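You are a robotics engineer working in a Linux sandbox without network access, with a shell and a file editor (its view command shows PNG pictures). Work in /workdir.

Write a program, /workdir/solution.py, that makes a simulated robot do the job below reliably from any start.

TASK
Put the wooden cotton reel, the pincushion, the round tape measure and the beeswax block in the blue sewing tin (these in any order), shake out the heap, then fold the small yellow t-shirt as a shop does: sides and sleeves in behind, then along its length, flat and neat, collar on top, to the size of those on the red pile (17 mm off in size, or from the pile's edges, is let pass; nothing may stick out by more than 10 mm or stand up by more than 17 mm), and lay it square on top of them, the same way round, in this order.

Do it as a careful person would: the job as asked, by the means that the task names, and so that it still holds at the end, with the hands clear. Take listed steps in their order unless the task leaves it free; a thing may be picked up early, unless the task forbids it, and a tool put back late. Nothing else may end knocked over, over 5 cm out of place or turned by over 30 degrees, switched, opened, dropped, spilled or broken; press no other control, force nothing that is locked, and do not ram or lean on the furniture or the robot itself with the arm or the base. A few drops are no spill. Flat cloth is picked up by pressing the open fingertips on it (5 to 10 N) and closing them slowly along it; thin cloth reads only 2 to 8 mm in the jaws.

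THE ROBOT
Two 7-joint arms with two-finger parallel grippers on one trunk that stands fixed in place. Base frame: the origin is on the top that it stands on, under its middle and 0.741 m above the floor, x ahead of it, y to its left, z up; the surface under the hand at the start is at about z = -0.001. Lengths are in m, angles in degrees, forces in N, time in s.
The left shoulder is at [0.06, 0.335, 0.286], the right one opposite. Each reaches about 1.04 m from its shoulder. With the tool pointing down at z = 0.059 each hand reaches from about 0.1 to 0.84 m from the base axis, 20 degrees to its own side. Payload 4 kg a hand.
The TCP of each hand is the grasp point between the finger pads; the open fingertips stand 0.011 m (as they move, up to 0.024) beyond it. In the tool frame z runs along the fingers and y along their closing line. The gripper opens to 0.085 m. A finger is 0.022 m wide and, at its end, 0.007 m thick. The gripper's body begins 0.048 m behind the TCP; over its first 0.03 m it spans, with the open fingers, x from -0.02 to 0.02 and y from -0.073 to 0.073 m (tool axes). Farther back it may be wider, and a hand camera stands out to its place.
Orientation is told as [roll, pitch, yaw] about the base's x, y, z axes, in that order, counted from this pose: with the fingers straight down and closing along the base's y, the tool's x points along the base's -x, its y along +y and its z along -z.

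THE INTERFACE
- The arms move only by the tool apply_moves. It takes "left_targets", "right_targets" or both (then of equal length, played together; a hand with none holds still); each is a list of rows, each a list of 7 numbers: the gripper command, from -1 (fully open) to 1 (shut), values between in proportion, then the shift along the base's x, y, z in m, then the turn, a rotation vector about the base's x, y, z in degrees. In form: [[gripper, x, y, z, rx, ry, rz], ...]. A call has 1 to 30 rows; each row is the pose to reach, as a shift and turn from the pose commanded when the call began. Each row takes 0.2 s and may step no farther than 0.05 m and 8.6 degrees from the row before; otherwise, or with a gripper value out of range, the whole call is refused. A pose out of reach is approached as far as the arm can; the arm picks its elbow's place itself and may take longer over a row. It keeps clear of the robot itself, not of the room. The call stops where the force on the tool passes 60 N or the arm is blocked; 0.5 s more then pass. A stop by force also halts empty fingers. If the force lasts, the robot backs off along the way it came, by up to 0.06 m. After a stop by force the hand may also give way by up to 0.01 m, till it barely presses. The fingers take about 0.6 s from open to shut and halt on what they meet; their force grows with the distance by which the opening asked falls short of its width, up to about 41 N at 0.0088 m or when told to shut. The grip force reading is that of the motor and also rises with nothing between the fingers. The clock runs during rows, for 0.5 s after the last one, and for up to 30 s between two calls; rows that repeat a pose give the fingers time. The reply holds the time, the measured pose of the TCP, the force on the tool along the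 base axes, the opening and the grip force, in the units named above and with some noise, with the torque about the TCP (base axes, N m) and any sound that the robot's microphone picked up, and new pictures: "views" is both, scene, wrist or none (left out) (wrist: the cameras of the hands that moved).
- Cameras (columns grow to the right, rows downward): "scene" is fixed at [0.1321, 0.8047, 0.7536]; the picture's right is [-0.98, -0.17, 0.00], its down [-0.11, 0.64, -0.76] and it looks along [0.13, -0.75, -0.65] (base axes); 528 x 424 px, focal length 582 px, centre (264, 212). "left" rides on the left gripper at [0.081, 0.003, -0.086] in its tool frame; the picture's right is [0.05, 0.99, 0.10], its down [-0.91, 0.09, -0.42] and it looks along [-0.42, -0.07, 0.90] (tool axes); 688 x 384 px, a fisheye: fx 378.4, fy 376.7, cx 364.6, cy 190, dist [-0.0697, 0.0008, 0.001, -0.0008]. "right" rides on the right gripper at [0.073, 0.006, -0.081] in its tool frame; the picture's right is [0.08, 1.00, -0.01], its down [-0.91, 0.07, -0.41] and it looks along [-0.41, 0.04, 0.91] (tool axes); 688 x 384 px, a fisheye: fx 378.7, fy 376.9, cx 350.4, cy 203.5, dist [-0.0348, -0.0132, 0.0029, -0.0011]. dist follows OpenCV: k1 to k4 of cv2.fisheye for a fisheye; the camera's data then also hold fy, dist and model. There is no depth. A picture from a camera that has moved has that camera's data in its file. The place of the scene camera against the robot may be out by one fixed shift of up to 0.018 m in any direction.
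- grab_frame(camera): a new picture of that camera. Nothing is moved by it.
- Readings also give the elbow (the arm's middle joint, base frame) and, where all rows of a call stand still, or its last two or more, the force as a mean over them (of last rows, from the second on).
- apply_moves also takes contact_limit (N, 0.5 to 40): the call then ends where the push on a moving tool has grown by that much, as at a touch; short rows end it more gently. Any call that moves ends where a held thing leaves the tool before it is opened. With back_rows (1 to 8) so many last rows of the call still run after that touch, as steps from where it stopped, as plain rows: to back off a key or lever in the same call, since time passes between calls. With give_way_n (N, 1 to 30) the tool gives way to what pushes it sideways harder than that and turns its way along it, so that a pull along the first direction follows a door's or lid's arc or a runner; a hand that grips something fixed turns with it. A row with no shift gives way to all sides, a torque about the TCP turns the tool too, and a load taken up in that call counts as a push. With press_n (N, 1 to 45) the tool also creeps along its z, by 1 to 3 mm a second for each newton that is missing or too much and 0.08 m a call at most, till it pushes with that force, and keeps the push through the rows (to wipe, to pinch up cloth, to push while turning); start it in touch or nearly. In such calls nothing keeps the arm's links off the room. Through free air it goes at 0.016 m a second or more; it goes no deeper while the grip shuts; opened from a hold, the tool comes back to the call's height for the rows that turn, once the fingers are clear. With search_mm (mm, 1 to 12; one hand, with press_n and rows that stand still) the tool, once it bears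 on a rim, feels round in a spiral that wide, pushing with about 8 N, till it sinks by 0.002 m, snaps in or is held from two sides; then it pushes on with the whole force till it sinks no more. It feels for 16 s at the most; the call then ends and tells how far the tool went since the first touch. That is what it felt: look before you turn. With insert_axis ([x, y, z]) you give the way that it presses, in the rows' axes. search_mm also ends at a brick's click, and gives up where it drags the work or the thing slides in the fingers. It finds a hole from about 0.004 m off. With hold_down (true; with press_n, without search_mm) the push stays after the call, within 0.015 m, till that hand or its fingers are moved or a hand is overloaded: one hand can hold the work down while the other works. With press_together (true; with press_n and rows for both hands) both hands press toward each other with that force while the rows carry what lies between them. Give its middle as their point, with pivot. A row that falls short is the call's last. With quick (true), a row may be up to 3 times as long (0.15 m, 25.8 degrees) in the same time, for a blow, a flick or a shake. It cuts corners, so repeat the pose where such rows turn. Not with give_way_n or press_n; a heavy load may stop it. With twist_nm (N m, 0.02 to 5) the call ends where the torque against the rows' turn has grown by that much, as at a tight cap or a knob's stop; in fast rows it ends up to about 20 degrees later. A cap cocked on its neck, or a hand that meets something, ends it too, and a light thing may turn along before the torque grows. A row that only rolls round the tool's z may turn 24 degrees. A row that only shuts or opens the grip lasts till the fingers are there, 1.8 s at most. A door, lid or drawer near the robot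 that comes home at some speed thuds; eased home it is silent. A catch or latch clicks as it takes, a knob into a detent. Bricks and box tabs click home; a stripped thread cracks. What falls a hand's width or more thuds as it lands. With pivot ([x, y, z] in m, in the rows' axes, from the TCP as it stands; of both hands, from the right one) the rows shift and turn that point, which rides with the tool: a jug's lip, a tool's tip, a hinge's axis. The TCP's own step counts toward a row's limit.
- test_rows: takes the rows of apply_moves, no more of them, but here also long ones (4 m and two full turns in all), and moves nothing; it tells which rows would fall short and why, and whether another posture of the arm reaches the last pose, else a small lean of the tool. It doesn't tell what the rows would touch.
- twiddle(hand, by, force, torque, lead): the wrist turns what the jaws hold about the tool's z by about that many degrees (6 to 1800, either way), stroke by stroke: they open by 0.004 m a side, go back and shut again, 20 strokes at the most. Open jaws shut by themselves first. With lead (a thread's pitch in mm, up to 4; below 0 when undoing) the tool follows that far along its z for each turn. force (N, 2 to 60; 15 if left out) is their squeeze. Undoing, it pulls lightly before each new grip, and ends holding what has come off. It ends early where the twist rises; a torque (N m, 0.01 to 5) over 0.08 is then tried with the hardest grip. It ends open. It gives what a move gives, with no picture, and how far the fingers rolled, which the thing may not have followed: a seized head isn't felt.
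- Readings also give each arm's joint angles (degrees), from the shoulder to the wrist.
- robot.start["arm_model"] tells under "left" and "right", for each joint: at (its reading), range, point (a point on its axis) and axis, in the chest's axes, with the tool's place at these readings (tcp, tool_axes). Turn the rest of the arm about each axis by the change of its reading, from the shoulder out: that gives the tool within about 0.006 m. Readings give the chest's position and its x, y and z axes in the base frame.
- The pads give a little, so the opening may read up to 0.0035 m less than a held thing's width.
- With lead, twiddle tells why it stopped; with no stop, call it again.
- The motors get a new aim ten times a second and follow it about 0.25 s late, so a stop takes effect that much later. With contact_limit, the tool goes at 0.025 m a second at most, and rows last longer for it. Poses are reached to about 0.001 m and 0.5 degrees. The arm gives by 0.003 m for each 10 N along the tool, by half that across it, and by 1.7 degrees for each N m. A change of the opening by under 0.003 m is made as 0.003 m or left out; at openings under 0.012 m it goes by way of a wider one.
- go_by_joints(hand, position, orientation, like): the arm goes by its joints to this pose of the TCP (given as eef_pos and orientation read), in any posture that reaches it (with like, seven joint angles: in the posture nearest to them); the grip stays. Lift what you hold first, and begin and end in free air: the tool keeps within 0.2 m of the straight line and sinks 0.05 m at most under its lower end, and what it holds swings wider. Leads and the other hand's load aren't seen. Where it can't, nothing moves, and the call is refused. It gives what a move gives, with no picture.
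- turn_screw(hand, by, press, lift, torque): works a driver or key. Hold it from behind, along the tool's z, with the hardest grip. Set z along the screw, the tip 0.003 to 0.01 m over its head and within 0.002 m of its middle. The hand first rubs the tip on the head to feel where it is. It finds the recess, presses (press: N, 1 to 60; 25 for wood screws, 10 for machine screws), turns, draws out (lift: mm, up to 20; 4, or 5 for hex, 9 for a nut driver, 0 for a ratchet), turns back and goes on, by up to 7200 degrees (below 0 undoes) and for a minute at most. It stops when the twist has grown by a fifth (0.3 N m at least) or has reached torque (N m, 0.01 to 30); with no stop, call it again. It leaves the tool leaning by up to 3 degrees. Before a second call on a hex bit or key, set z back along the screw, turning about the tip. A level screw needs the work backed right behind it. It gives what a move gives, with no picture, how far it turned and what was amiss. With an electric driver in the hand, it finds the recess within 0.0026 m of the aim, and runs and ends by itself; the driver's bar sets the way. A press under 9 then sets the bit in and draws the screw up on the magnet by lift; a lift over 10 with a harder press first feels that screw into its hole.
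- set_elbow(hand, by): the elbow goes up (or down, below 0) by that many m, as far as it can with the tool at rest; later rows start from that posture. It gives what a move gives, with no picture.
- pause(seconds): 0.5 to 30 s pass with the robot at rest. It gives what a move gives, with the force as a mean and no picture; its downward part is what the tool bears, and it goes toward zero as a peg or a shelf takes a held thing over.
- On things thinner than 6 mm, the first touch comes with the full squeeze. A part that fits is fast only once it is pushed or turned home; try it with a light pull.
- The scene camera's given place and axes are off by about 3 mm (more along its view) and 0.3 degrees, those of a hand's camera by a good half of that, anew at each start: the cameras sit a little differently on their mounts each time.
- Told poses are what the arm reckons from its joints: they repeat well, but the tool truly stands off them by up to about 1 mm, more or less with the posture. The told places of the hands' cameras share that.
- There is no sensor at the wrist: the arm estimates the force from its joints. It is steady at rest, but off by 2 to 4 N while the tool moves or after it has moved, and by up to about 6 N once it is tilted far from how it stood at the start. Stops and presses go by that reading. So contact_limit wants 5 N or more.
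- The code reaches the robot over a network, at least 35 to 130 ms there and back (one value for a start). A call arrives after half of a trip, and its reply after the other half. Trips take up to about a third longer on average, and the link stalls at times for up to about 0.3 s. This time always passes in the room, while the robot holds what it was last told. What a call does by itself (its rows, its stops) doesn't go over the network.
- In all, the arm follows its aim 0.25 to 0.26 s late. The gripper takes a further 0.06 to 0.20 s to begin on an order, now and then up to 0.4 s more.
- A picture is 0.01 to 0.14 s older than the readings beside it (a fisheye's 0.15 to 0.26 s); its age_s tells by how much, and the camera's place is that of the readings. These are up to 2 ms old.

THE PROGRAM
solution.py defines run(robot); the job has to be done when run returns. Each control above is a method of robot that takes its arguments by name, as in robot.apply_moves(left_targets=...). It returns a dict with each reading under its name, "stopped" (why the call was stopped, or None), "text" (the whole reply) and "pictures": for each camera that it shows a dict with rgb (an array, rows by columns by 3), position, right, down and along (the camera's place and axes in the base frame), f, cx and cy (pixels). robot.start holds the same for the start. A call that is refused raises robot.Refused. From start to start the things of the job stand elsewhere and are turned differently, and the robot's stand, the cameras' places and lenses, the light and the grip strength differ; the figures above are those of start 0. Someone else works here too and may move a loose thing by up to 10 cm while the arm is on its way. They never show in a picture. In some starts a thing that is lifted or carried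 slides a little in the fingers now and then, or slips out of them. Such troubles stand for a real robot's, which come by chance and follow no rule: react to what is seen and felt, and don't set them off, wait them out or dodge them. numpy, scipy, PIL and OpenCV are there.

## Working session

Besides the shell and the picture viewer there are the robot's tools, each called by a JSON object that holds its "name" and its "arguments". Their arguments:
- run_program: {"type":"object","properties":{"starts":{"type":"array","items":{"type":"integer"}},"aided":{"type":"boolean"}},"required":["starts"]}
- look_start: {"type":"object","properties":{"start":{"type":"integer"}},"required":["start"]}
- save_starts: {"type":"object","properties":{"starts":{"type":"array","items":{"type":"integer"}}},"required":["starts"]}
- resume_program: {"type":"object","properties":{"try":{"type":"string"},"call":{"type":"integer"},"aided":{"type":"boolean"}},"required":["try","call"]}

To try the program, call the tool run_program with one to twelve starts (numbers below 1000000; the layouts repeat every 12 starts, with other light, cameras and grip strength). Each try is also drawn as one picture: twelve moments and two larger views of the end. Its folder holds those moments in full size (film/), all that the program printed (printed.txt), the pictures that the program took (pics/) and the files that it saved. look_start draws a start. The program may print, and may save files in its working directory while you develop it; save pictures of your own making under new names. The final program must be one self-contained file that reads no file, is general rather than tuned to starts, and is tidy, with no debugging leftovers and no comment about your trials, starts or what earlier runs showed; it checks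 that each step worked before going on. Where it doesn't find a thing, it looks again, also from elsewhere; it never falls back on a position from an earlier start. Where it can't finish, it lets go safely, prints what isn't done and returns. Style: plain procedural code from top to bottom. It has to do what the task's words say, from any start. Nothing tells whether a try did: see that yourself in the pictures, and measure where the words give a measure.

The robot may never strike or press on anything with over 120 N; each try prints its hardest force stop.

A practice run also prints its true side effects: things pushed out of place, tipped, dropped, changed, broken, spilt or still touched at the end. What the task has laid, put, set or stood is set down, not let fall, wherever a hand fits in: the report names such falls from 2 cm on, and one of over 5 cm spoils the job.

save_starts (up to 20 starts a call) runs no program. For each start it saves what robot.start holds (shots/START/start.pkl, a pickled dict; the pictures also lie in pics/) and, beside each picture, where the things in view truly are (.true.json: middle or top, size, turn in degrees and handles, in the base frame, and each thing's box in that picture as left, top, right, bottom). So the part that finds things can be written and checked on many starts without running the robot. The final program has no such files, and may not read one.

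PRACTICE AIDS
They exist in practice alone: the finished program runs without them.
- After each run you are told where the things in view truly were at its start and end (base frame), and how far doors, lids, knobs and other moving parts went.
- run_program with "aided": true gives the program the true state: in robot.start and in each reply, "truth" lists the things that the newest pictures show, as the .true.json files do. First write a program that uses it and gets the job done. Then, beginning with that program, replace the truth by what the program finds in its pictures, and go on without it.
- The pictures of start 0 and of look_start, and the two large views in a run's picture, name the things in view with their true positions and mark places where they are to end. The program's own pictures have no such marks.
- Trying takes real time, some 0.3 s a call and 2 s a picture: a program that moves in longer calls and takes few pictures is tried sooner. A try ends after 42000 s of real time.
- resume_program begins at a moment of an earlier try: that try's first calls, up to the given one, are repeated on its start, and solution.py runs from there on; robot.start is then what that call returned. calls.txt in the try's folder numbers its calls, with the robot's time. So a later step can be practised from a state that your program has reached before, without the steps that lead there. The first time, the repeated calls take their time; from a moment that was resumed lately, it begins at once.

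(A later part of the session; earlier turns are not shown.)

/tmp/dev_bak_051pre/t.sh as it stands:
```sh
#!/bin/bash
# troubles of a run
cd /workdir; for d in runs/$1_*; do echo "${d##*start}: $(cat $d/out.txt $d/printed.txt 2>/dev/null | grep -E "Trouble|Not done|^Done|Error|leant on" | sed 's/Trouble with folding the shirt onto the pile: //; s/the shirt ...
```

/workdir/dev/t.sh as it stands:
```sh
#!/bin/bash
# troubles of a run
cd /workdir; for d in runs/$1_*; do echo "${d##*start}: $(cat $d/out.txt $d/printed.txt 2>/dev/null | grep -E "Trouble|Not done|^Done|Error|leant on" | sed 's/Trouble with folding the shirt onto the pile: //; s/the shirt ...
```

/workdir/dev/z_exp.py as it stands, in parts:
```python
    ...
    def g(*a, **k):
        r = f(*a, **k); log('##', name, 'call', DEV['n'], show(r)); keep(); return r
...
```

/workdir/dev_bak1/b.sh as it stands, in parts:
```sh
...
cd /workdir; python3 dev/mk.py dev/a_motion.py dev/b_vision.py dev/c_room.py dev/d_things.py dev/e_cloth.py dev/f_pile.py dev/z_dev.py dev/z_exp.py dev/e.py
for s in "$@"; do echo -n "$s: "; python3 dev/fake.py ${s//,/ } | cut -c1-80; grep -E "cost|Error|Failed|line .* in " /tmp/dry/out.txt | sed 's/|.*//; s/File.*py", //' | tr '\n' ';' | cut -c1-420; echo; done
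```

{"name": "run_program", "arguments": {"starts": [36,37,38,39,52,41,42,67,104,45,46,47], "aided": true}}

```text
start 36: the program ran to its end; ended at 899 s after 344 calls; force stops 0; side effects: none; picture: runs/051_start36/film.png
truly, at the start (base frame, m): wooden cotton reel middle [0.423, 0.25, 0.025], turned 168.0 degrees; blue sewing tin inside top [0.415, 0.13, 0.008], turned 97.0 degrees; pincushion middle [0.454, 0.296, 0.024], turned 8.0 degrees; round tape measure middle [0.363, 0.304, 0.013], turned -3.0 degrees; beeswax block middle [0.333, 0.249, 0.014], turned 60.0 degrees; small yellow t-shirt middle [0.125, 0.166, 0.025], its own corners (two of the hem, then the upper outer ends) [[0.135, 0.086, -0.005], [0.121, 0.158, -0.005], [0.223, 0.223, -0.006], [0.051, 0.104, -0.006]], the middle of its top edge [0.142, 0.253, -0.001], 21% lying open; blue sewing tin middle [0.415, 0.13, 0.022], turned 97.0 degrees; mending board middle [0.407, 0.199, -0.001], turned -83.0 degrees; blue shorts middle [0.279, 0.853, 0.045], its own corners (two of the hem, then the upper outer ends) [[0.284, 0.915, 0.015], [0.205, 0.836, 0.015], [0.178, 0.845, 0.039], [0.262, 0.952, 0.018]], the middle of its top edge [0.204, 0.811, 0.059], 19% lying open; wicker basket middle [0.272, 0.846, 0.031], turned 35.0 degrees; folded red t-shirt middle [0.081, 0.527, 0.025], turned -99.0 degrees; dark willow basket middle [0.402, -0.233, 0.031], turned 14.0 degrees; folded red t-shirt middle [0.08, 0.523, 0.003], turned -101.0 degrees
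truly, at the end (base frame, m): wooden cotton reel middle [0.448, 0.173, 0.033], turned 168.0 degrees; blue sewing tin inside top [0.414, 0.134, 0.012], turned 97.0 degrees; pincushion middle [0.38, 0.166, 0.032], turned 9.0 degrees; round tape measure middle [0.388, 0.099, 0.021], turned -3.0 degrees; beeswax block middle [0.453, 0.112, 0.022], turned 97.0 degrees; small yellow t-shirt middle [0.402, 0.208, 0.003], its own corners (two of the hem, then the upper outer ends) [[0.186, 0.032, 0.002], [0.186, 0.323, -0.005], [0.5, 0.454, -0.001], [0.5, 0.007, -0.004]], the middle of its top edge [0.587, 0.226, -0.005], 88% lying open; blue sewing tin middle [0.414, 0.134, 0.025], turned 97.0 degrees; folded red t-shirt middle [0.081, 0.527, 0.025], turned -99.0 degrees; folded red t-shirt middle [0.08, 0.523, 0.003], turned -101.0 degrees

start 37: the program ran to its end; ended at 895 s after 358 calls; force stops 0; side effects: none; picture: runs/051_start37/film.png
truly, at the start (base frame, m): wooden cotton reel middle [0.469, 0.173, 0.03], turned -149.0 degrees; blue sewing tin inside top [0.49, 0.042, 0.013], turned 107.0 degrees; pincushion middle [0.472, 0.23, 0.029], turned 50.0 degrees; round tape measure middle [0.393, 0.204, 0.018], turned -54.0 degrees; beeswax block middle [0.424, 0.135, 0.019], turned 85.0 degrees; small yellow t-shirt middle [0.168, 0.163, 0.03], its own corners (two of the hem, then the upper outer ends) [[0.149, 0.084, 0.0], [0.162, 0.157, 0.0], [0.28, 0.183, -0.001], [0.078, 0.129, -0.001]], the middle of its top edge [0.213, 0.239, 0.004], 21% lying open; blue sewing tin middle [0.49, 0.042, 0.027], turned 107.0 degrees; mending board middle [0.469, 0.109, 0.004], turned -73.0 degrees; dark willow basket middle [0.391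, -0.208, 0.036], turned 12.0 degrees
truly, at the end (base frame, m): wooden cotton reel middle [0.516, 0.083, 0.034], turned -118.0 degrees; blue sewing tin inside top [0.49, 0.039, 0.013], turned 108.0 degrees; pincushion middle [0.45, 0.061, 0.033], turned 51.0 degrees; round tape measure middle [0.474, 0.001, 0.022], turned -54.0 degrees; beeswax block middle [0.538, 0.023, 0.023], turned 108.0 degrees; small yellow t-shirt middle [0.103, 0.524, 0.052], its own corners (two of the hem, then the upper outer ends) [[0.225, 0.516, 0.052], [0.223, 0.482, 0.051], [0.102, 0.545, 0.051], [0.12, 0.554, 0.051]], the middle of its top edge [0.184, 0.511, 0.047], 27% lying open; dark willow basket middle [0.391, -0.208, 0.036], turned 12.0 degrees; folded red t-shirt middle [0.111, 0.523, 0.03], turned -99.0 degrees; blue sewing tin middle [0.49, 0.039, 0.027], turned 108.0 degrees; mending board middle [0.469, 0.109, 0.004], turned -73.0 degrees

start 38: the program ran to its end; ended at 850 s after 326 calls; force stops 0; side effects: none; picture: runs/051_start38/film.png
truly, at the start (base frame, m): wooden cotton reel middle [0.481, 0.24, 0.027], turned 55.0 degrees; blue sewing tin inside top [0.45, 0.138, 0.01], turned -84.0 degrees; pincushion middle [0.45, 0.32, 0.026], turned -138.0 degrees; round tape measure middle [0.371, 0.301, 0.015], turned 22.0 degrees; beeswax block middle [0.368, 0.236, 0.016], turned 25.0 degrees; small yellow t-shirt middle [0.153, 0.093, 0.026], its own corners (two of the hem, then the upper outer ends) [[0.177, 0.015, -0.004], [0.151, 0.084, -0.004], [0.242, 0.165, -0.004], [0.091, 0.02, -0.004]], the middle of its top edge [0.155, 0.182, 0.001], 21% lying open; blue sewing tin middle [0.45, 0.138, 0.023], turned -84.0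 degrees; blue shorts middle [0.331, 0.847, 0.047], its own corners (two of the hem, then the upper outer ends) [[0.353, 0.905, 0.016], [0.255, 0.852, 0.016], [0.232, 0.868, 0.04], [0.342, 0.947, 0.019]], the middle of its top edge [0.247, 0.827, 0.06], 20% lying open; mending board middle [0.439, 0.198, 0.0], turned -78.0 degrees; wicker basket middle [0.322, 0.842, 0.032], turned 18.0 degrees; dark willow basket middle [0.403, -0.25, 0.032], turned -20.0 degrees; folded red t-shirt middle [0.128, 0.543, 0.026], turned -96.0 degrees; folded red t-shirt middle [0.129, 0.531, 0.005], turned -98.0 degrees
truly, at the end (base frame, m): wooden cotton reel middle [0.48, 0.169, 0.031], turned 54.0 degrees; blue sewing tin inside top [0.447, 0.128, 0.01], turned -83.0 degrees; pincushion middle [0.412, 0.151, 0.03], turned -137.0 degrees; round tape measure middle [0.418, 0.094, 0.019], turned 21.0 degrees; beeswax block middle [0.481, 0.1, 0.02], turned 7.0 degrees; small yellow t-shirt middle [0.123, 0.534, 0.047], its own corners (two of the hem, then the upper outer ends) [[0.236, 0.528, 0.045], [0.209, 0.504, 0.046], [0.168, 0.564, 0.048], [0.135, 0.491, 0.049]], the middle of its top edge [0.22, 0.527, 0.044], 27% lying open; folded red t-shirt middle [0.128, 0.543, 0.026], turned -96.0 degrees; folded red t-shirt middle [0.129, 0.531, 0.005], turned -98.0 degrees

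start 39: the program ran to its end; ended at 1640 s after 595 calls; force stops 0; side effects: none; picture: runs/051_start39/film.png
truly, at the start (base frame, m): wooden cotton reel middle [0.513, 0.202, 0.031], turned 99.0 degrees; blue sewing tin inside top [0.463, 0.102, 0.014], turned 91.0 degrees; pincushion middle [0.515, 0.264, 0.03], turned -179.0 degrees; round tape measure middle [0.406, 0.274, 0.019], turned 10.0 degrees; beeswax block middle [0.405, 0.216, 0.02], turned -171.0 degrees; small yellow t-shirt middle [0.213, 0.087, 0.03], its own corners (two of the hem, then the upper outer ends) [[0.209, 0.006, 0.0], [0.208, 0.08, 0.0], [0.321, 0.125, 0.0], [0.13, 0.04, 0.0]], the middle of its top edge [0.246, 0.17, 0.004], 21% lying open; blue sewing tin middle [0.463, 0.102, 0.027], turned 91.0 degrees; mending board middle [0.451, 0.16, 0.004], turned -90.0 degrees; blue shorts middle [0.353, 0.772, 0.051], its own corners (two of the hem, then the upper outer ends) [[0.408, 0.801, 0.02], [0.299, 0.825, 0.02], [0.292, 0.853, 0.044], [0.427, 0.839, 0.023]], the middle of its top edge [0.277, 0.813, 0.064], 20% lying open; folded red t-shirt middle [0.205, 0.502, 0.03], turned -85.0 degrees; folded red t-shirt middle [0.209, 0.503, 0.009], turned -86.0 degrees; wicker basket middle [0.343, 0.773, 0.036], turned -23.0 degrees; dark willow basket middle [0.346, -0.235, 0.036], turned 30.0 degrees
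truly, at the end (base frame, m): wooden cotton reel middle [0.499, 0.136, 0.035], turned 102.0 degrees; blue sewing tin inside top [0.459, 0.103, 0.014], turned 91.0 degrees; pincushion middle [0.46, 0.141, 0.037], turned -179.0 degrees; round tape measure middle [0.431, 0.073, 0.023], turned 56.0 degrees; beeswax block middle [0.496, 0.075, 0.024], turned -88.0 degrees; small yellow t-shirt middle [0.454, 0.324, 0.02], its own corners (two of the hem, then the upper outer ends) [[0.509, 0.23, 0.025], [0.467, 0.366, 0.039], [0.478, 0.351, 0.022], [0.487, 0.313, 0.015]], the middle of its top edge [0.455, 0.223, 0.011], 23% lying open; blue sewing tin middle [0.459, 0.103, 0.027], turned 91.0 degrees; mending board middle [0.452, 0.16, 0.004], turned -90.0 degrees; folded red t-shirt middle [0.206, 0.51, 0.03], turned -87.0 degrees; folded red t-shirt middle [0.212, 0.512, 0.009], turned -88.0 degrees

start 52: the program ran to its end; ended at 1115 s after 403 calls; force stops 0; side effects: none; picture: runs/051_start52/film.png
truly, at the start (base frame, m): wooden cotton reel middle [0.48, -0.374, 0.025], turned -80.0 degrees; blue sewing tin inside top [0.448, -0.483, 0.008], turned 88.0 degrees; pincushion middle [0.503, -0.293, 0.024], turned -141.0 degrees; round tape measure middle [0.422, -0.298, 0.013], turned -178.0 degrees; beeswax block middle [0.394, -0.371, 0.014], turned -83.0 degrees; small yellow t-shirt middle [0.158, -0.46, 0.025], its own corners (two of the hem, then the upper outer ends) [[0.159, -0.541, -0.006], [0.154, -0.467, -0.006], [0.263, -0.415, -0.006], [0.078, -0.513, -0.006]], the middle of its top edge [0.184, -0.375, -0.001], 21% lying open; blue sewing tin middle [0.448, -0.483, 0.022], turned 88.0 degrees; mending board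 middle [0.45, -0.413, -0.001], turned -92.0 degrees; blue shorts middle [0.388, 0.218, 0.045], its own corners (two of the hem, then the upper outer ends) [[0.399, 0.28, 0.014], [0.312, 0.209, 0.014], [0.286, 0.221, 0.039], [0.38, 0.319, 0.018]], the middle of its top edge [0.309, 0.184, 0.058], 19% lying open; folded red t-shirt middle [0.201, -0.106, 0.024], turned -79.0 degrees
truly, at the end (base frame, m): wooden cotton reel middle [0.49, -0.455, 0.036], turned -77.0 degrees; blue sewing tin inside top [0.445, -0.484, 0.015], turned 88.0 degrees; pincushion middle [0.42, -0.448, 0.035], turned -142.0 degrees; round tape measure middle [0.414, -0.513, 0.024], turned -178.0 degrees; beeswax block middle [0.485, -0.515, 0.025], turned -92.0 degrees; small yellow t-shirt middle [0.468, -0.381, 0.006], its own corners (two of the hem, then the upper outer ends) [[0.583, -0.4, 0.002], [0.402, -0.616, 0.011], [0.655, -0.472, -0.004], [0.371, -0.142, 0.002]], the middle of its top edge [0.542, -0.243, -0.005], 58% lying open; blue sewing tin middle [0.445, -0.484, 0.029], turned 88.0 degrees; mending board middle [0.45, -0.414, -0.001], turned -92.0 degrees; dark willow basket middle [0.284, -0.821, 0.031], turned 0.0 degrees; folded red t-shirt middle [0.201, -0.106, 0.024], turned -79.0 degrees; folded red t-shirt middle [0.205, -0.105, 0.003], turned -80.0 degrees

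start 41: the program ran to its end; ended at 885 s after 344 calls; force stops 0; side effects: none; picture: runs/051_start41/film.png
truly, at the start (base frame, m): wooden cotton reel middle [0.493, 0.154, 0.028], turned 51.0 degrees; blue sewing tin inside top [0.452, 0.039, 0.011], turned 84.0 degrees; pincushion middle [0.533, 0.203, 0.027], turned 24.0 degrees; round tape measure middle [0.419, 0.219, 0.016], turned 4.0 degrees; beeswax block middle [0.435, 0.147, 0.017], turned -155.0 degrees; small yellow t-shirt middle [0.152, 0.1, 0.027], its own corners (two of the hem, then the upper outer ends) [[0.172, 0.021, -0.003], [0.15, 0.092, -0.003], [0.243, 0.169, -0.003], [0.087, 0.03, -0.003]], the middle of its top edge [0.158, 0.189, 0.001], 21% lying open; blue sewing tin middle [0.452, 0.039, 0.024], turned 84.0 degrees; mending board middle [0.459, 0.108, 0.001], turned -96.0 degrees; folded red t-shirt middle [0.179, 0.505, 0.027], turned -104.0 degrees
truly, at the end (base frame, m): wooden cotton reel middle [0.415, 0.008, 0.038], turned -8.0 degrees; blue sewing tin inside top [0.451, 0.037, 0.016], turned 84.0 degrees; pincushion middle [0.479, 0.005, 0.034], turned 24.0 degrees; round tape measure middle [0.486, 0.069, 0.025], turned 18.0 degrees; beeswax block middle [0.419, 0.072, 0.029], turned -96.0 degrees; small yellow t-shirt middle [0.381, 0.08, 0.008], its own corners (two of the hem, then the upper outer ends) [[0.559, 0.162, 0.011], [0.326, 0.35, -0.002], [0.505, 0.119, 0.008], [0.391, -0.152, -0.002]], the middle of its top edge [0.345, -0.074, -0.003], 54% lying open; blue sewing tin middle [0.451, 0.037, 0.03], turned 84.0 degrees; mending board middle [0.453, 0.113, 0.001], turned -99.0 degrees; folded red t-shirt middle [0.179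, 0.505, 0.027], turned -104.0 degrees; dark willow basket middle [0.339, -0.324, 0.033], turned -1.0 degrees

start 42: the program ran to its end; ended at 818 s after 290 calls; force stops 0; side effects: none; picture: runs/051_start42/film.png
truly, at the start (base frame, m): wooden cotton reel middle [0.471, 0.147, 0.032], turned 156.0 degrees; blue sewing tin inside top [0.478, 0.024, 0.015], turned 124.0 degrees; pincushion middle [0.439, 0.198, 0.031], turned 138.0 degrees; round tape measure middle [0.38, 0.166, 0.02], turned 160.0 degrees; beeswax block middle [0.386, 0.081, 0.021], turned -141.0 degrees; small yellow t-shirt middle [0.184, 0.113, 0.031], its own corners (two of the hem, then the upper outer ends) [[0.181, 0.032, 0.001], [0.18, 0.105, 0.001], [0.292, 0.151, 0.001], [0.102, 0.064, 0.001]], the middle of its top edge [0.217, 0.196, 0.005], 21% lying open; blue sewing tin middle [0.478, 0.024, 0.028], turned 124.0 degrees; mending board middle [0.452, 0.078, 0.005], turned -67.0 degrees
truly, at the end (base frame, m): wooden cotton reel middle [0.493, 0.074, 0.036], turned 157.0 degrees; blue sewing tin inside top [0.478, 0.027, 0.015], turned 125.0 degrees; pincushion middle [0.432, 0.034, 0.035], turned 93.0 degrees; round tape measure middle [0.469, -0.015, 0.024], turned 160.0 degrees; beeswax block middle [0.522, 0.028, 0.025], turned -145.0 degrees; small yellow t-shirt middle [0.167, 0.519, 0.053], its own corners (two of the hem, then the upper outer ends) [[0.281, 0.549, 0.055], [0.273, 0.518, 0.051], [0.132, 0.501, 0.05], [0.175, 0.46, 0.058]], the middle of its top edge [0.27, 0.528, 0.052], 25% lying open; blue sewing tin middle [0.478, 0.027, 0.028], turned 125.0 degrees; mending board middle [0.445, 0.073, 0.005], turned -68.0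 degrees; folded red t-shirt middle [0.18, 0.521, 0.031], turned -85.0 degrees

start 67: the program ran to its end; ended at 1492 s after 566 calls; force stops 0; side effects: none; picture: runs/051_start67/film.png
truly, at the start (base frame, m): wooden cotton reel middle [0.332, 0.143, 0.028], turned 35.0 degrees; blue sewing tin inside top [0.395, 0.043, 0.011], turned 142.0 degrees; pincushion middle [0.247, 0.173, 0.027], turned 81.0 degrees; round tape measure middle [0.21, 0.102, 0.016], turned 67.0 degrees; beeswax block middle [0.285, 0.079, 0.017], turned -70.0 degrees; small yellow t-shirt middle [0.171, -0.161, 0.027], its own corners (two of the hem, then the upper outer ends) [[0.237, -0.208, -0.003], [0.174, -0.169, -0.003], [0.196, -0.05, -0.003], [0.167, -0.257, -0.003]], the middle of its top edge [0.117, -0.091, 0.002], 21% lying open; blue sewing tin middle [0.395, 0.043, 0.024], turned 142.0 degrees; dark willow basket middle [0.517, -0.305, 0.033], turned 36.0 degrees; mending board middle [0.33, 0.077, 0.001], turned -33.0 degrees
truly, at the end (base frame, m): wooden cotton reel middle [0.386, 0.09, 0.039], turned 36.0 degrees; blue sewing tin inside top [0.39, 0.042, 0.018], turned 142.0 degrees; pincushion middle [0.35, 0.036, 0.038], turned 81.0 degrees; round tape measure middle [0.395, -0.002, 0.027], turned 66.0 degrees; beeswax block middle [0.436, 0.05, 0.027], turned -38.0 degrees; small yellow t-shirt middle [0.329, 0.089, 0.009], its own corners (two of the hem, then the upper outer ends) [[0.413, 0.134, 0.012], [0.456, -0.147, 0.0], [0.54, 0.145, -0.003], [0.115, 0.14, 0.016]], the middle of its top edge [0.301, 0.251, -0.003], 63% lying open; blue sewing tin middle [0.39, 0.042, 0.031], turned 142.0 degrees; mending board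 middle [0.33, 0.077, 0.001], turned -33.0 degrees; dark willow basket middle [0.517, -0.305, 0.033], turned 36.0 degrees; folded red t-shirt middle [-0.115, 0.144, 0.027], turned -44.0 degrees; folded red t-shirt middle [-0.108, 0.149, 0.006], turned -45.0 degrees; blue shorts middle [-0.23, 0.429, 0.048], its own corners (two of the hem, then the upper outer ends) [[-0.21, 0.488, 0.017], [-0.305, 0.43, 0.017], [-0.33, 0.446, 0.041], [-0.223, 0.53, 0.02]], the middle of its top edge [-0.313, 0.406, 0.061], 19% lying open; wicker basket middle [-0.238, 0.424, 0.033], turned 21.0 degrees

start 104: the program ran to its end; ended at 841 s after 322 calls; force stops 0; side effects: none; picture: runs/051_start104/film.png
truly, at the start (base frame, m): wooden cotton reel middle [0.518, -0.006, 0.032], turned -38.0 degrees; blue sewing tin inside top [0.421, -0.092, 0.015], turned 76.0 degrees; pincushion middle [0.519, 0.073, 0.031], turned 48.0 degrees; round tape measure middle [0.454, 0.085, 0.02], turned 134.0 degrees; beeswax block middle [0.406, 0.021, 0.021], turned -32.0 degrees; small yellow t-shirt middle [0.178, -0.023, 0.032], its own corners (two of the hem, then the upper outer ends) [[0.179, -0.104, 0.001], [0.174, -0.031, 0.001], [0.283, 0.022, 0.001], [0.098, -0.076, 0.001]], the middle of its top edge [0.205, 0.061, 0.005], 21% lying open; blue sewing tin middle [0.421, -0.092, 0.028], turned 76.0 degrees; folded red t-shirt middle [0.273, 0.348, 0.031], turned -115.0 degrees; mending board middle [0.451, -0.027, 0.005], turned -110.0 degrees; folded red t-shirt middle [0.271, 0.339, 0.01], turned -117.0 degrees; dark willow basket middle [0.268, -0.4, 0.037], turned -14.0 degrees
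truly, at the end (base frame, m): wooden cotton reel middle [0.378, -0.117, 0.036], turned -36.0 degrees; blue sewing tin inside top [0.419, -0.096, 0.015], turned 76.0 degrees; pincushion middle [0.444, -0.131, 0.035], turned 92.0 degrees; round tape measure middle [0.458, -0.068, 0.024], turned 135.0 degrees; beeswax block middle [0.394, -0.057, 0.025], turned -15.0 degrees; small yellow t-shirt middle [0.255, 0.354, 0.054], its own corners (two of the hem, then the upper outer ends) [[0.358, 0.321, 0.053], [0.342, 0.304, 0.055], [0.224, 0.309, 0.051], [0.242, 0.296, 0.06]], the middle of its top edge [0.336, 0.298, 0.056], 25% lying open; folded red t-shirt middle [0.266, 0.352, 0.031], turned -115.0 degrees

start 45: the program ran to its end; ended at 780 s after 286 calls; force stops 0; side effects: none; picture: runs/051_start45/film.png
truly, at the start (base frame, m): wooden cotton reel middle [0.418, 0.3, 0.031], turned 77.0 degrees; blue sewing tin inside top [0.415, 0.177, 0.014], turned 111.0 degrees; pincushion middle [0.396, 0.352, 0.03], turned 87.0 degrees; round tape measure middle [0.289, 0.313, 0.019], turned -104.0 degrees; beeswax block middle [0.313, 0.256, 0.02], turned -174.0 degrees; small yellow t-shirt middle [0.102, 0.154, 0.03], its own corners (two of the hem, then the upper outer ends) [[0.108, 0.073, 0.0], [0.098, 0.146, 0.0], [0.204, 0.205, 0.0], [0.026, 0.096, 0.0]], the middle of its top edge [0.124, 0.24, 0.004], 21% lying open; blue sewing tin middle [0.415, 0.177, 0.027], turned 111.0 degrees; mending board middle [0.386, 0.233, 0.004], turned -65.0 degrees; dark willow basket middle [0.348, -0.216, 0.036], turned -11.0 degrees
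truly, at the end (base frame, m): wooden cotton reel middle [0.438, 0.219, 0.035], turned 78.0 degrees; blue sewing tin inside top [0.419, 0.175, 0.014], turned 112.0 degrees; pincushion middle [0.377, 0.193, 0.034], turned 88.0 degrees; round tape measure middle [0.401, 0.132, 0.023], turned -103.0 degrees; beeswax block middle [0.46, 0.163, 0.024], turned -158.0 degrees; small yellow t-shirt middle [-0.021, 0.5, 0.052], its own corners (two of the hem, then the upper outer ends) [[0.083, 0.557, 0.063], [0.081, 0.511, 0.052], [-0.004, 0.467, 0.053], [-0.005, 0.439, 0.054]], the middle of its top edge [0.071, 0.531, 0.054], 26% lying open; folded red t-shirt middle [-0.019, 0.502, 0.03], turned -78.0 degrees; folded red t-shirt middle [-0.006, 0.5, 0.009], turned -78.0 degrees

start 46: the program ran to its end; ended at 1107 s after 395 calls; force stops 0; side effects: none; picture: runs/051_start46/film.png
truly, at the start (base frame, m): wooden cotton reel middle [0.477, 0.137, 0.031], turned 13.0 degrees; blue sewing tin inside top [0.41, 0.017, 0.014], turned 88.0 degrees; pincushion middle [0.461, 0.19, 0.03], turned -15.0 degrees; round tape measure middle [0.365, 0.191, 0.019], turned -57.0 degrees; beeswax block middle [0.37, 0.135, 0.02], turned -159.0 degrees; small yellow t-shirt middle [0.171, 0.076, 0.031], its own corners (two of the hem, then the upper outer ends) [[0.16, -0.005, 0.0], [0.165, 0.069, 0.0], [0.281, 0.105, 0.0], [0.084, 0.035, 0.0]], the middle of its top edge [0.21, 0.155, 0.005], 21% lying open; blue sewing tin middle [0.41, 0.017, 0.028], turned 88.0 degrees; mending board middle [0.413, 0.087, 0.005], turned -92.0 degrees; dark willow basket middle [0.314, -0.279, 0.037], turned -8.0 degrees; folded red t-shirt middle [0.191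, 0.504, 0.03], turned -100.0 degrees; folded red t-shirt middle [0.192, 0.496, 0.009], turned -101.0 degrees
truly, at the end (base frame, m): wooden cotton reel middle [0.378, -0.018, 0.043], turned 12.0 degrees; blue sewing tin inside top [0.414, 0.014, 0.021], turned 87.0 degrees; pincushion middle [0.445, -0.017, 0.039], turned -16.0 degrees; round tape measure middle [0.446, 0.042, 0.028], turned -56.0 degrees; beeswax block middle [0.38, 0.045, 0.032], turned 178.0 degrees; small yellow t-shirt middle [0.39, 0.155, 0.013], its own corners (two of the hem, then the upper outer ends) [[0.389, -0.092, 0.013], [0.529, 0.047, 0.001], [0.433, 0.347, 0.003], [0.544, 0.13, 0.001]], the middle of its top edge [0.386, 0.333, 0.013], 52% lying open; folded red t-shirt middle [0.192, 0.504, 0.03], turned -100.0 degrees; folded red t-shirt middle [0.192, 0.496, 0.009], turned -101.0 degrees

start 47: the program ran to its end; ended at 1082 s after 352 calls; force stops 0; side effects: none; picture: runs/051_start47/film.png
truly, at the start (base frame, m): wooden cotton reel middle [0.36, 0.068, 0.026], turned -79.0 degrees; blue sewing tin inside top [0.39, -0.043, 0.009], turned -46.0 degrees; pincushion middle [0.321, 0.126, 0.025], turned -8.0 degrees; round tape measure middle [0.247, 0.062, 0.014], turned 72.0 degrees; beeswax block middle [0.304, 0.023, 0.015], turned 53.0 degrees; small yellow t-shirt middle [0.094, -0.114, 0.025], its own corners (two of the hem, then the upper outer ends) [[0.133, -0.186, -0.005], [0.094, -0.123, -0.005], [0.167, -0.026, -0.005], [0.048, -0.198, -0.005]], the middle of its top edge [0.079, -0.027, -0.001], 21% lying open; blue sewing tin middle [0.39, -0.043, 0.022], turned -46.0 degrees; dark willow basket middle [0.471,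 -0.372, 0.031], turned 4.0 degrees; mending board middle [0.352, 0.013, -0.001], turned -48.0 degrees
truly, at the end (base frame, m): blue sewing tin inside top [0.39, -0.045, 0.009], turned -46.0 degrees; small yellow t-shirt middle [-0.087, 0.16, 0.045], its own corners (two of the hem, then the upper outer ends) [[-0.011, 0.267, 0.053], [-0.001, 0.206, 0.043], [-0.065, 0.212, 0.043], [-0.045, 0.105, 0.048]], the middle of its top edge [-0.029, 0.234, 0.047], 27% lying open; blue shorts middle [-0.178, 0.475, 0.046], its own corners (two of the hem, then the upper outer ends) [[-0.14, 0.525, 0.015], [-0.249, 0.5, 0.015], [-0.267, 0.523, 0.039], [-0.139, 0.568, 0.018]], the middle of its top edge [-0.264, 0.48, 0.059], 20% lying open; wicker basket middle [-0.187, 0.472, 0.031], turned 2.0 degrees; folded red t-shirt middle [-0.08, 0.17, 0.025], turned -52.0 degrees; book middle [-0.311, 1.017, 0.043], turned -54.0 degrees; book middle [-0.317, 1.019, 0.017], turned -53.0 degrees; folded red t-shirt middle [-0.072, 0.173, 0.004], turned -53.0 degrees
```

```bash
cd /workdir; dev/t.sh 051; for s in 36 39 52 41 67 46; do echo "$s: $(grep -E "## overlap|Trouble" runs/051_start$s/out.txt | sed 's/## overlap//; s/Trouble.*/|/' | tr '\n' ' ')"; done
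```

```text
104: Done.;
36: the cloth left a hand;is still tangled;the cloth left a hand;is still tangled;the fingers find no cloth;does not lie open;Not done: folding onto the pile;
37: Done.;
38: does not lie open;Done.;
39: Trouble with filling the tin: not to be seen: pincushion;does not lie open;a side is not folded in straight;the cloth left a hand;is still tangled;is not of the size of the red ones;the yellow shirt is not to be seen;Not done: folding onto the pile;
41: the front of is not on top;is still tangled;is still tangled;is still tangled;is still tangled;is still tangled;Not done: folding onto the pile;
42: Done.;
45: Done.;
46: does not lie square on the pile;the fingers find no cloth;is still tangled;is still tangled;is still tangled;is still tangled;Not done: folding onto the pile;
47: Done.;
52: is not of the size of the red ones;the arms do not reach;is still tangled;is still tangled;is still tangled;is still tangled;Not done: folding onto the pile;
67: is not of the size of the red ones;the fingers find no cloth;the cloth left a hand;is still tangled;is still tangled;lies face up;Not done: folding onto the pile;
36:  0.91  0.76  0.94  0.91  0.9  0.9  0.92 |  0.8  0.88 | |  0.75  0.71 | |  0.91  0.78  0.88 | 
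39: |  0.91  0.76  0.86 |  0.93  0.76  0.9 |  0.92  0.77  0.92 |  0.73  0.84 |  0.93  0.78  0.94  0.92  0.91  0.9  0.92  0.87  0.89  0.94  0.95  0.95  0.93  0.94  0.94  0.95 | | 
52:  0.93  0.77  0.95  0.88  0.88  0.83  0.91  0.91 | |  0.62  0.6 |  0.64  0.64 |  0.73  0.74 |  0.79  0.74 | 
41:  0.93  0.77  0.92 |  0.7  0.76 |  0.72  0.66 |  0.57  0.55 |  0.59  0.59 |  0.62  0.64 | 
67:  0.95  0.77  0.94  0.87  0.92  0.93  0.91  0.88  0.89  0.92  0.92  0.91  0.91  0.92  0.93  0.94  0.93 | | |  0.56  0.56 |  0.57  0.55 |  0.86  0.74 | 
46:  0.94  0.76  0.96  0.84  0.84  0.84  0.84  0.8  0.88  0.88  0.9 | |  0.76  0.85 |  0.83  0.8 |  0.48  0.5 |  0.59  0.58 | 
```

```bash
cd /workdir; cat > dev/g.sh <<'E'
#!/bin/bash
# g.sh RUN starts...: packet looks, tugs and pushes
r=$1; shift
for s in "$@"; do echo "== $s"; grep -E "^## (tug|see_packet|push |bulge|smooth_out|spread)|Trouble" /workdir/runs/${r}_start$s/out.txt | uniq | sed 's/array//g; s/np.float64//g; s/## //; s/ call//; s/[][(),]//g; s/  */ /g; s/see_packet/S/; s/Trouble with folding the shirt onto the pile:/T/; s/the shirt //; s/ 0\./ ./g; s/ -0\./ -./g' | tr '\n' ';' | cut -c1-1300; echo; done
E
chmod +x dev/g.sh; dev/g.sh 051 36 37 38 39 52 41 42 67 104 45 46 47
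```

```text
== 36
spread 124 ;S 159 .249 -.291 -166 .211 .187;S 166 .245 -.291 -166 .208 .182;S 172 .244 -.292 -166 .211 .184;S 178 .244 -.288 -165 .212 .186;T the cloth left a hand;T is still tangled;T the cloth left a hand;T is still tangled;T the fingers find no cloth;T does not lie open;

== 37
spread 127 ;S 162 .235 -.291 -167 .216 .18 ;S 167 .236 -.291 -166 .215 .178;push 176 .012 -.005 -5;push 184 -.002 -.027 -21;S 188 .303 -.172 -147 .214 .176;S 200 .029 -.017 -6 .209 .169;tug 208 -.083 .05 180. -10. .04 ;S 210 .014 -.008 1 .229 .177;tug 218 -.094 .04 180. -30. .016;S 220 .009 -.004 0 .232 .178;push 259 .053 -.022 3;S 261 .019 -.019 -5 .234 .179;push 265 -.002 -.034 -2;S 267 .005 -.002 1 .233 .18 ;push 271 .032 -.012 8;S 273 .009 -.014 -2 .234 .18 ;push 277 -.002 -.009 -1;S 279 .004 -.005 1 .233 .177;S 282 .009 -.006 1 .231 .18 ;S 314 .007 -.005 0 .232 .179;bulge 314 -.101 .09 . -.004;smooth_out 314 ;

== 38
T does not lie open;spread 174 ;S 211 .215 -.376 -157 .2 .183;S 218 .217 -.378 -157 .212 .184;S 226 .211 -.377 -156 .213 .184;S 241 .024 -.02 -12 .209 .182;tug 249 -.081 .05 180. 5. .042;S 253 .003 -.011 1 .218 .182;tug 261 -.02 .067 90. 10. .012;S 265 .003 -.006 0 .218 .188;S 269 .004 -.006 0 .216 .188;S 303 .003 -.007 0 .218 .188;bulge 303 -.035 -.093 . .002;smooth_out 303 ;

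== 39
Trouble with filling the tin: not to be seen: pincushion;T does not lie open;spread 207 ;T a side is not folded in straight;spread 258 ;T the cloth left a hand;T is still tangled;spread 363 ;S 402 .112 -.344 172 .21 .187;S 407 .113 -.346 172 .209 .188;S 412 .112 -.346 171 .207 .19 ;push 421 -.034 -.002 -5;push 429 . -.027 -21;S 435 .202 -.277 -171 .208 .188;S 450 .033 -.006 1 .211 .184;tug 458 -.086 .02 180. -10. .034;S 462 .024 -.009 0 .22 .182;tug 472 -.094 .03 180. -15. .024;S 476 .013 -.001 -1 .229 .184;tug 484 -.097 .01 180. 5. .014;S 488 .008 . -3 .233 .185;tug 496 -.097 .02 180. 25. .01 ;S 500 .005 .001 -1 .234 .186;push 505 .007 -.029 341;S 509 -.001 .002 0 .234 .186;push 516 -.004 .003 359;S 518 .011 .003 -3 .234 .183;S 519 .004 -. -1 .232 .183;S 556 .004 .004 0 .234 .188;bulge 556 -.118 .029 .006 . ;smooth_out 556 ;T is not of the size of the red ones;T the yellow shirt is not to be seen;

== 52
spread 131 ;S 167 .083 -.285 179 .218 .188;S 173 .078 -.285 179 .218 .186;S 185 .039 -.018 -2 .217 .177;tug 193 -.086 .04 180. -15. .046;S 195 .014 -.003 3 .24 .184;tug 203 -.099 .01 180. -30. .016;S 205 .005 -.002 -1 .244 .182;T is not of the size of the red ones;T the arms do not reach;T is still tangled;

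== 41
spread 142 ;T the front of is not on top;T is still tangled;

== 42
spread 126 ;S 161 .104 -.377 166 .207 .179;S 166 .09 -.374 170 .222 .17 ;push 175 -.041 .001 0;push 183 .001 -.025 -20;push 189 -.006 -.024 339;S 193 .212 -.291 -170 .226 .172;S 205 .037 .01 8 .217 .17 ;tug 213 -.086 -.03 180. -5. .044;S 215 . .003 0 .225 .169;push 220 .006 -.031 339;S 222 .004 .002 0 .224 .168;push 228 .003 -.002 359;S 232 .008 .009 -1 .227 .169;S 236 -.001 .003 0 .224 .169;S 270 -.002 .004 -1 .221 .172;bulge 270 .085 .086 . -.003;smooth_out 270 ;

== 67
spread 140 ;S 176 .102 -.39 175 .204 .194;S 181 .091 -.389 175 .229 .194;push 192 -.046 .026 -11;push 201 .007 -.026 -38;push 215 .002 -.025 -38;S 222 .276 -.247 -151 .227 .194;S 249 .042 . 1 .224 .196;push 257 .013 -.029 -36;S 268 .039 -.001 2 .222 .194;S 280 .042 .001 1 .223 .196;tug 288 -.092 . 180. -10. .04 ;S 297 -.003 . -2 .233 .191;push 303 -.052 -.019 -12;S 313 -.015 .008 -7 .23 .197;push 319 -.001 .005 -4;S 323 -.006 -.006 -4 .236 .2 ;S 325 -.003 -. -2 .235 .199;S 361 -.001 -.006 -3 .233 .203;bulge 361 .073 -.106 . .015;S 370 .001 -.004 -1 .235 .194;bulge 370 .067 -.099 . .008;S 378 .001 -.003 0 .234 .19 ;bulge 378 .078 -.098 . .008;S 386 .002 -.001 1 .235 .187;bulge 386 .073 -.095 . .003;smooth_out 386 ;T is not of the size of the red ones;T the fingers find no cloth;T the cloth left a hand;T is still tangled;T lies face up;

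== 104
spread 152 ;S 190 .189 -.292 -163 .204 .178;S 195 .181 -.295 -164 .221 .178;S 202 .183 -.296 -163 .222 .176;S 219 .034 .001 2 .218 .18 ;tug 227 -.092 -.01 180. -5. .036;S 231 -.003 -.003 -2 .225 .182;S 235 -.004 -.003 -2 .223 .182;S 277 -.006 -.004 -3 .221 .182;bulge 277 .07 -.094 . .01;S 285 -.004 -.002 -1 .222 .177;bulge 285 .07 -.092 . .009;S 294 -.003 . -1 .222 .17 ;bulge 294 -.112 .002 .004 . ;smooth_out 294 ;

== 45
spread 128 ;S 167 .192 -.404 -176 .213 .182;S 174 .192 -.408 -176 .217 .179;S 180 .194 -.407 -175 .218 .181;S 196 .045 -.005 0 .208 .167;tug 204 -.087 .01 180. -5. .048;S 208 .008 .006 4 .232 .168;tug 218 -.088 -.05 180. -10. .012;S 222 .008 .004 3 .234 .171;S 226 .008 .004 3 .235 .171;S 264 .006 .005 2 .229 .176;bulge 264 -.116 .001 .005 . ;smooth_out 264 ;

== 46
spread 125 ;S 158 .177 -.366 -172 .212 .176;S 163 .175 -.366 -170 .21 .176;S 167 .172 -.367 -171 .213 .176;S 171 .173 -.367 -171 .21 .176;S 186 .032 -.016 -7 .209 .169;tug 194 -.085 .05 180. -5. .042;S 196 .004 -.008 -1 .224 .17 ;S 197 .003 -.008 -1 .224 .17 ;S 229 .002 -.009 -1 .223 .172;bulge 229 -.112 .033 .003 . ;smooth_out 229 ;T does not lie square on the pile;T the fingers find no cloth;T is still tangled;

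== 47
spread 130 ;S 165 .07 -.416 176 .23 .19;S 170 .023 -.414 154 .217 .19 ;push 184 -.048 .024 -11;push 198 .007 -.029 -38;push 204 .048 -.061 -41;push 211 .003 -.02 -39;S 216 .256 -.304 -169 .218 .189;S 241 .029 -.011 -8 .218 .186;tug 262 -.088 .04 180. 5. .036;S 264 .004 -.003 -1 .236 .182;push 269 -.056 -.011 -13;S 273 -.006 .005 -4 .236 .179;push 278 -.008 .013 -3;S 281 .004 -.01 -4 .236 .181;push 285 -.002 -.006 -1;S 286 . .002 -3 .236 .181;S 289 .004 -.004 -2 .234 .179;S 327 .002 -.003 -2 .232 .188;bulge 327 .045 -.094 . .004;smooth_out 327 ;
```

```bash
cd /workdir; python3 dev/sc.py 0.3 0.66 c8 051.41 051.46
```

```text
(no output)
```

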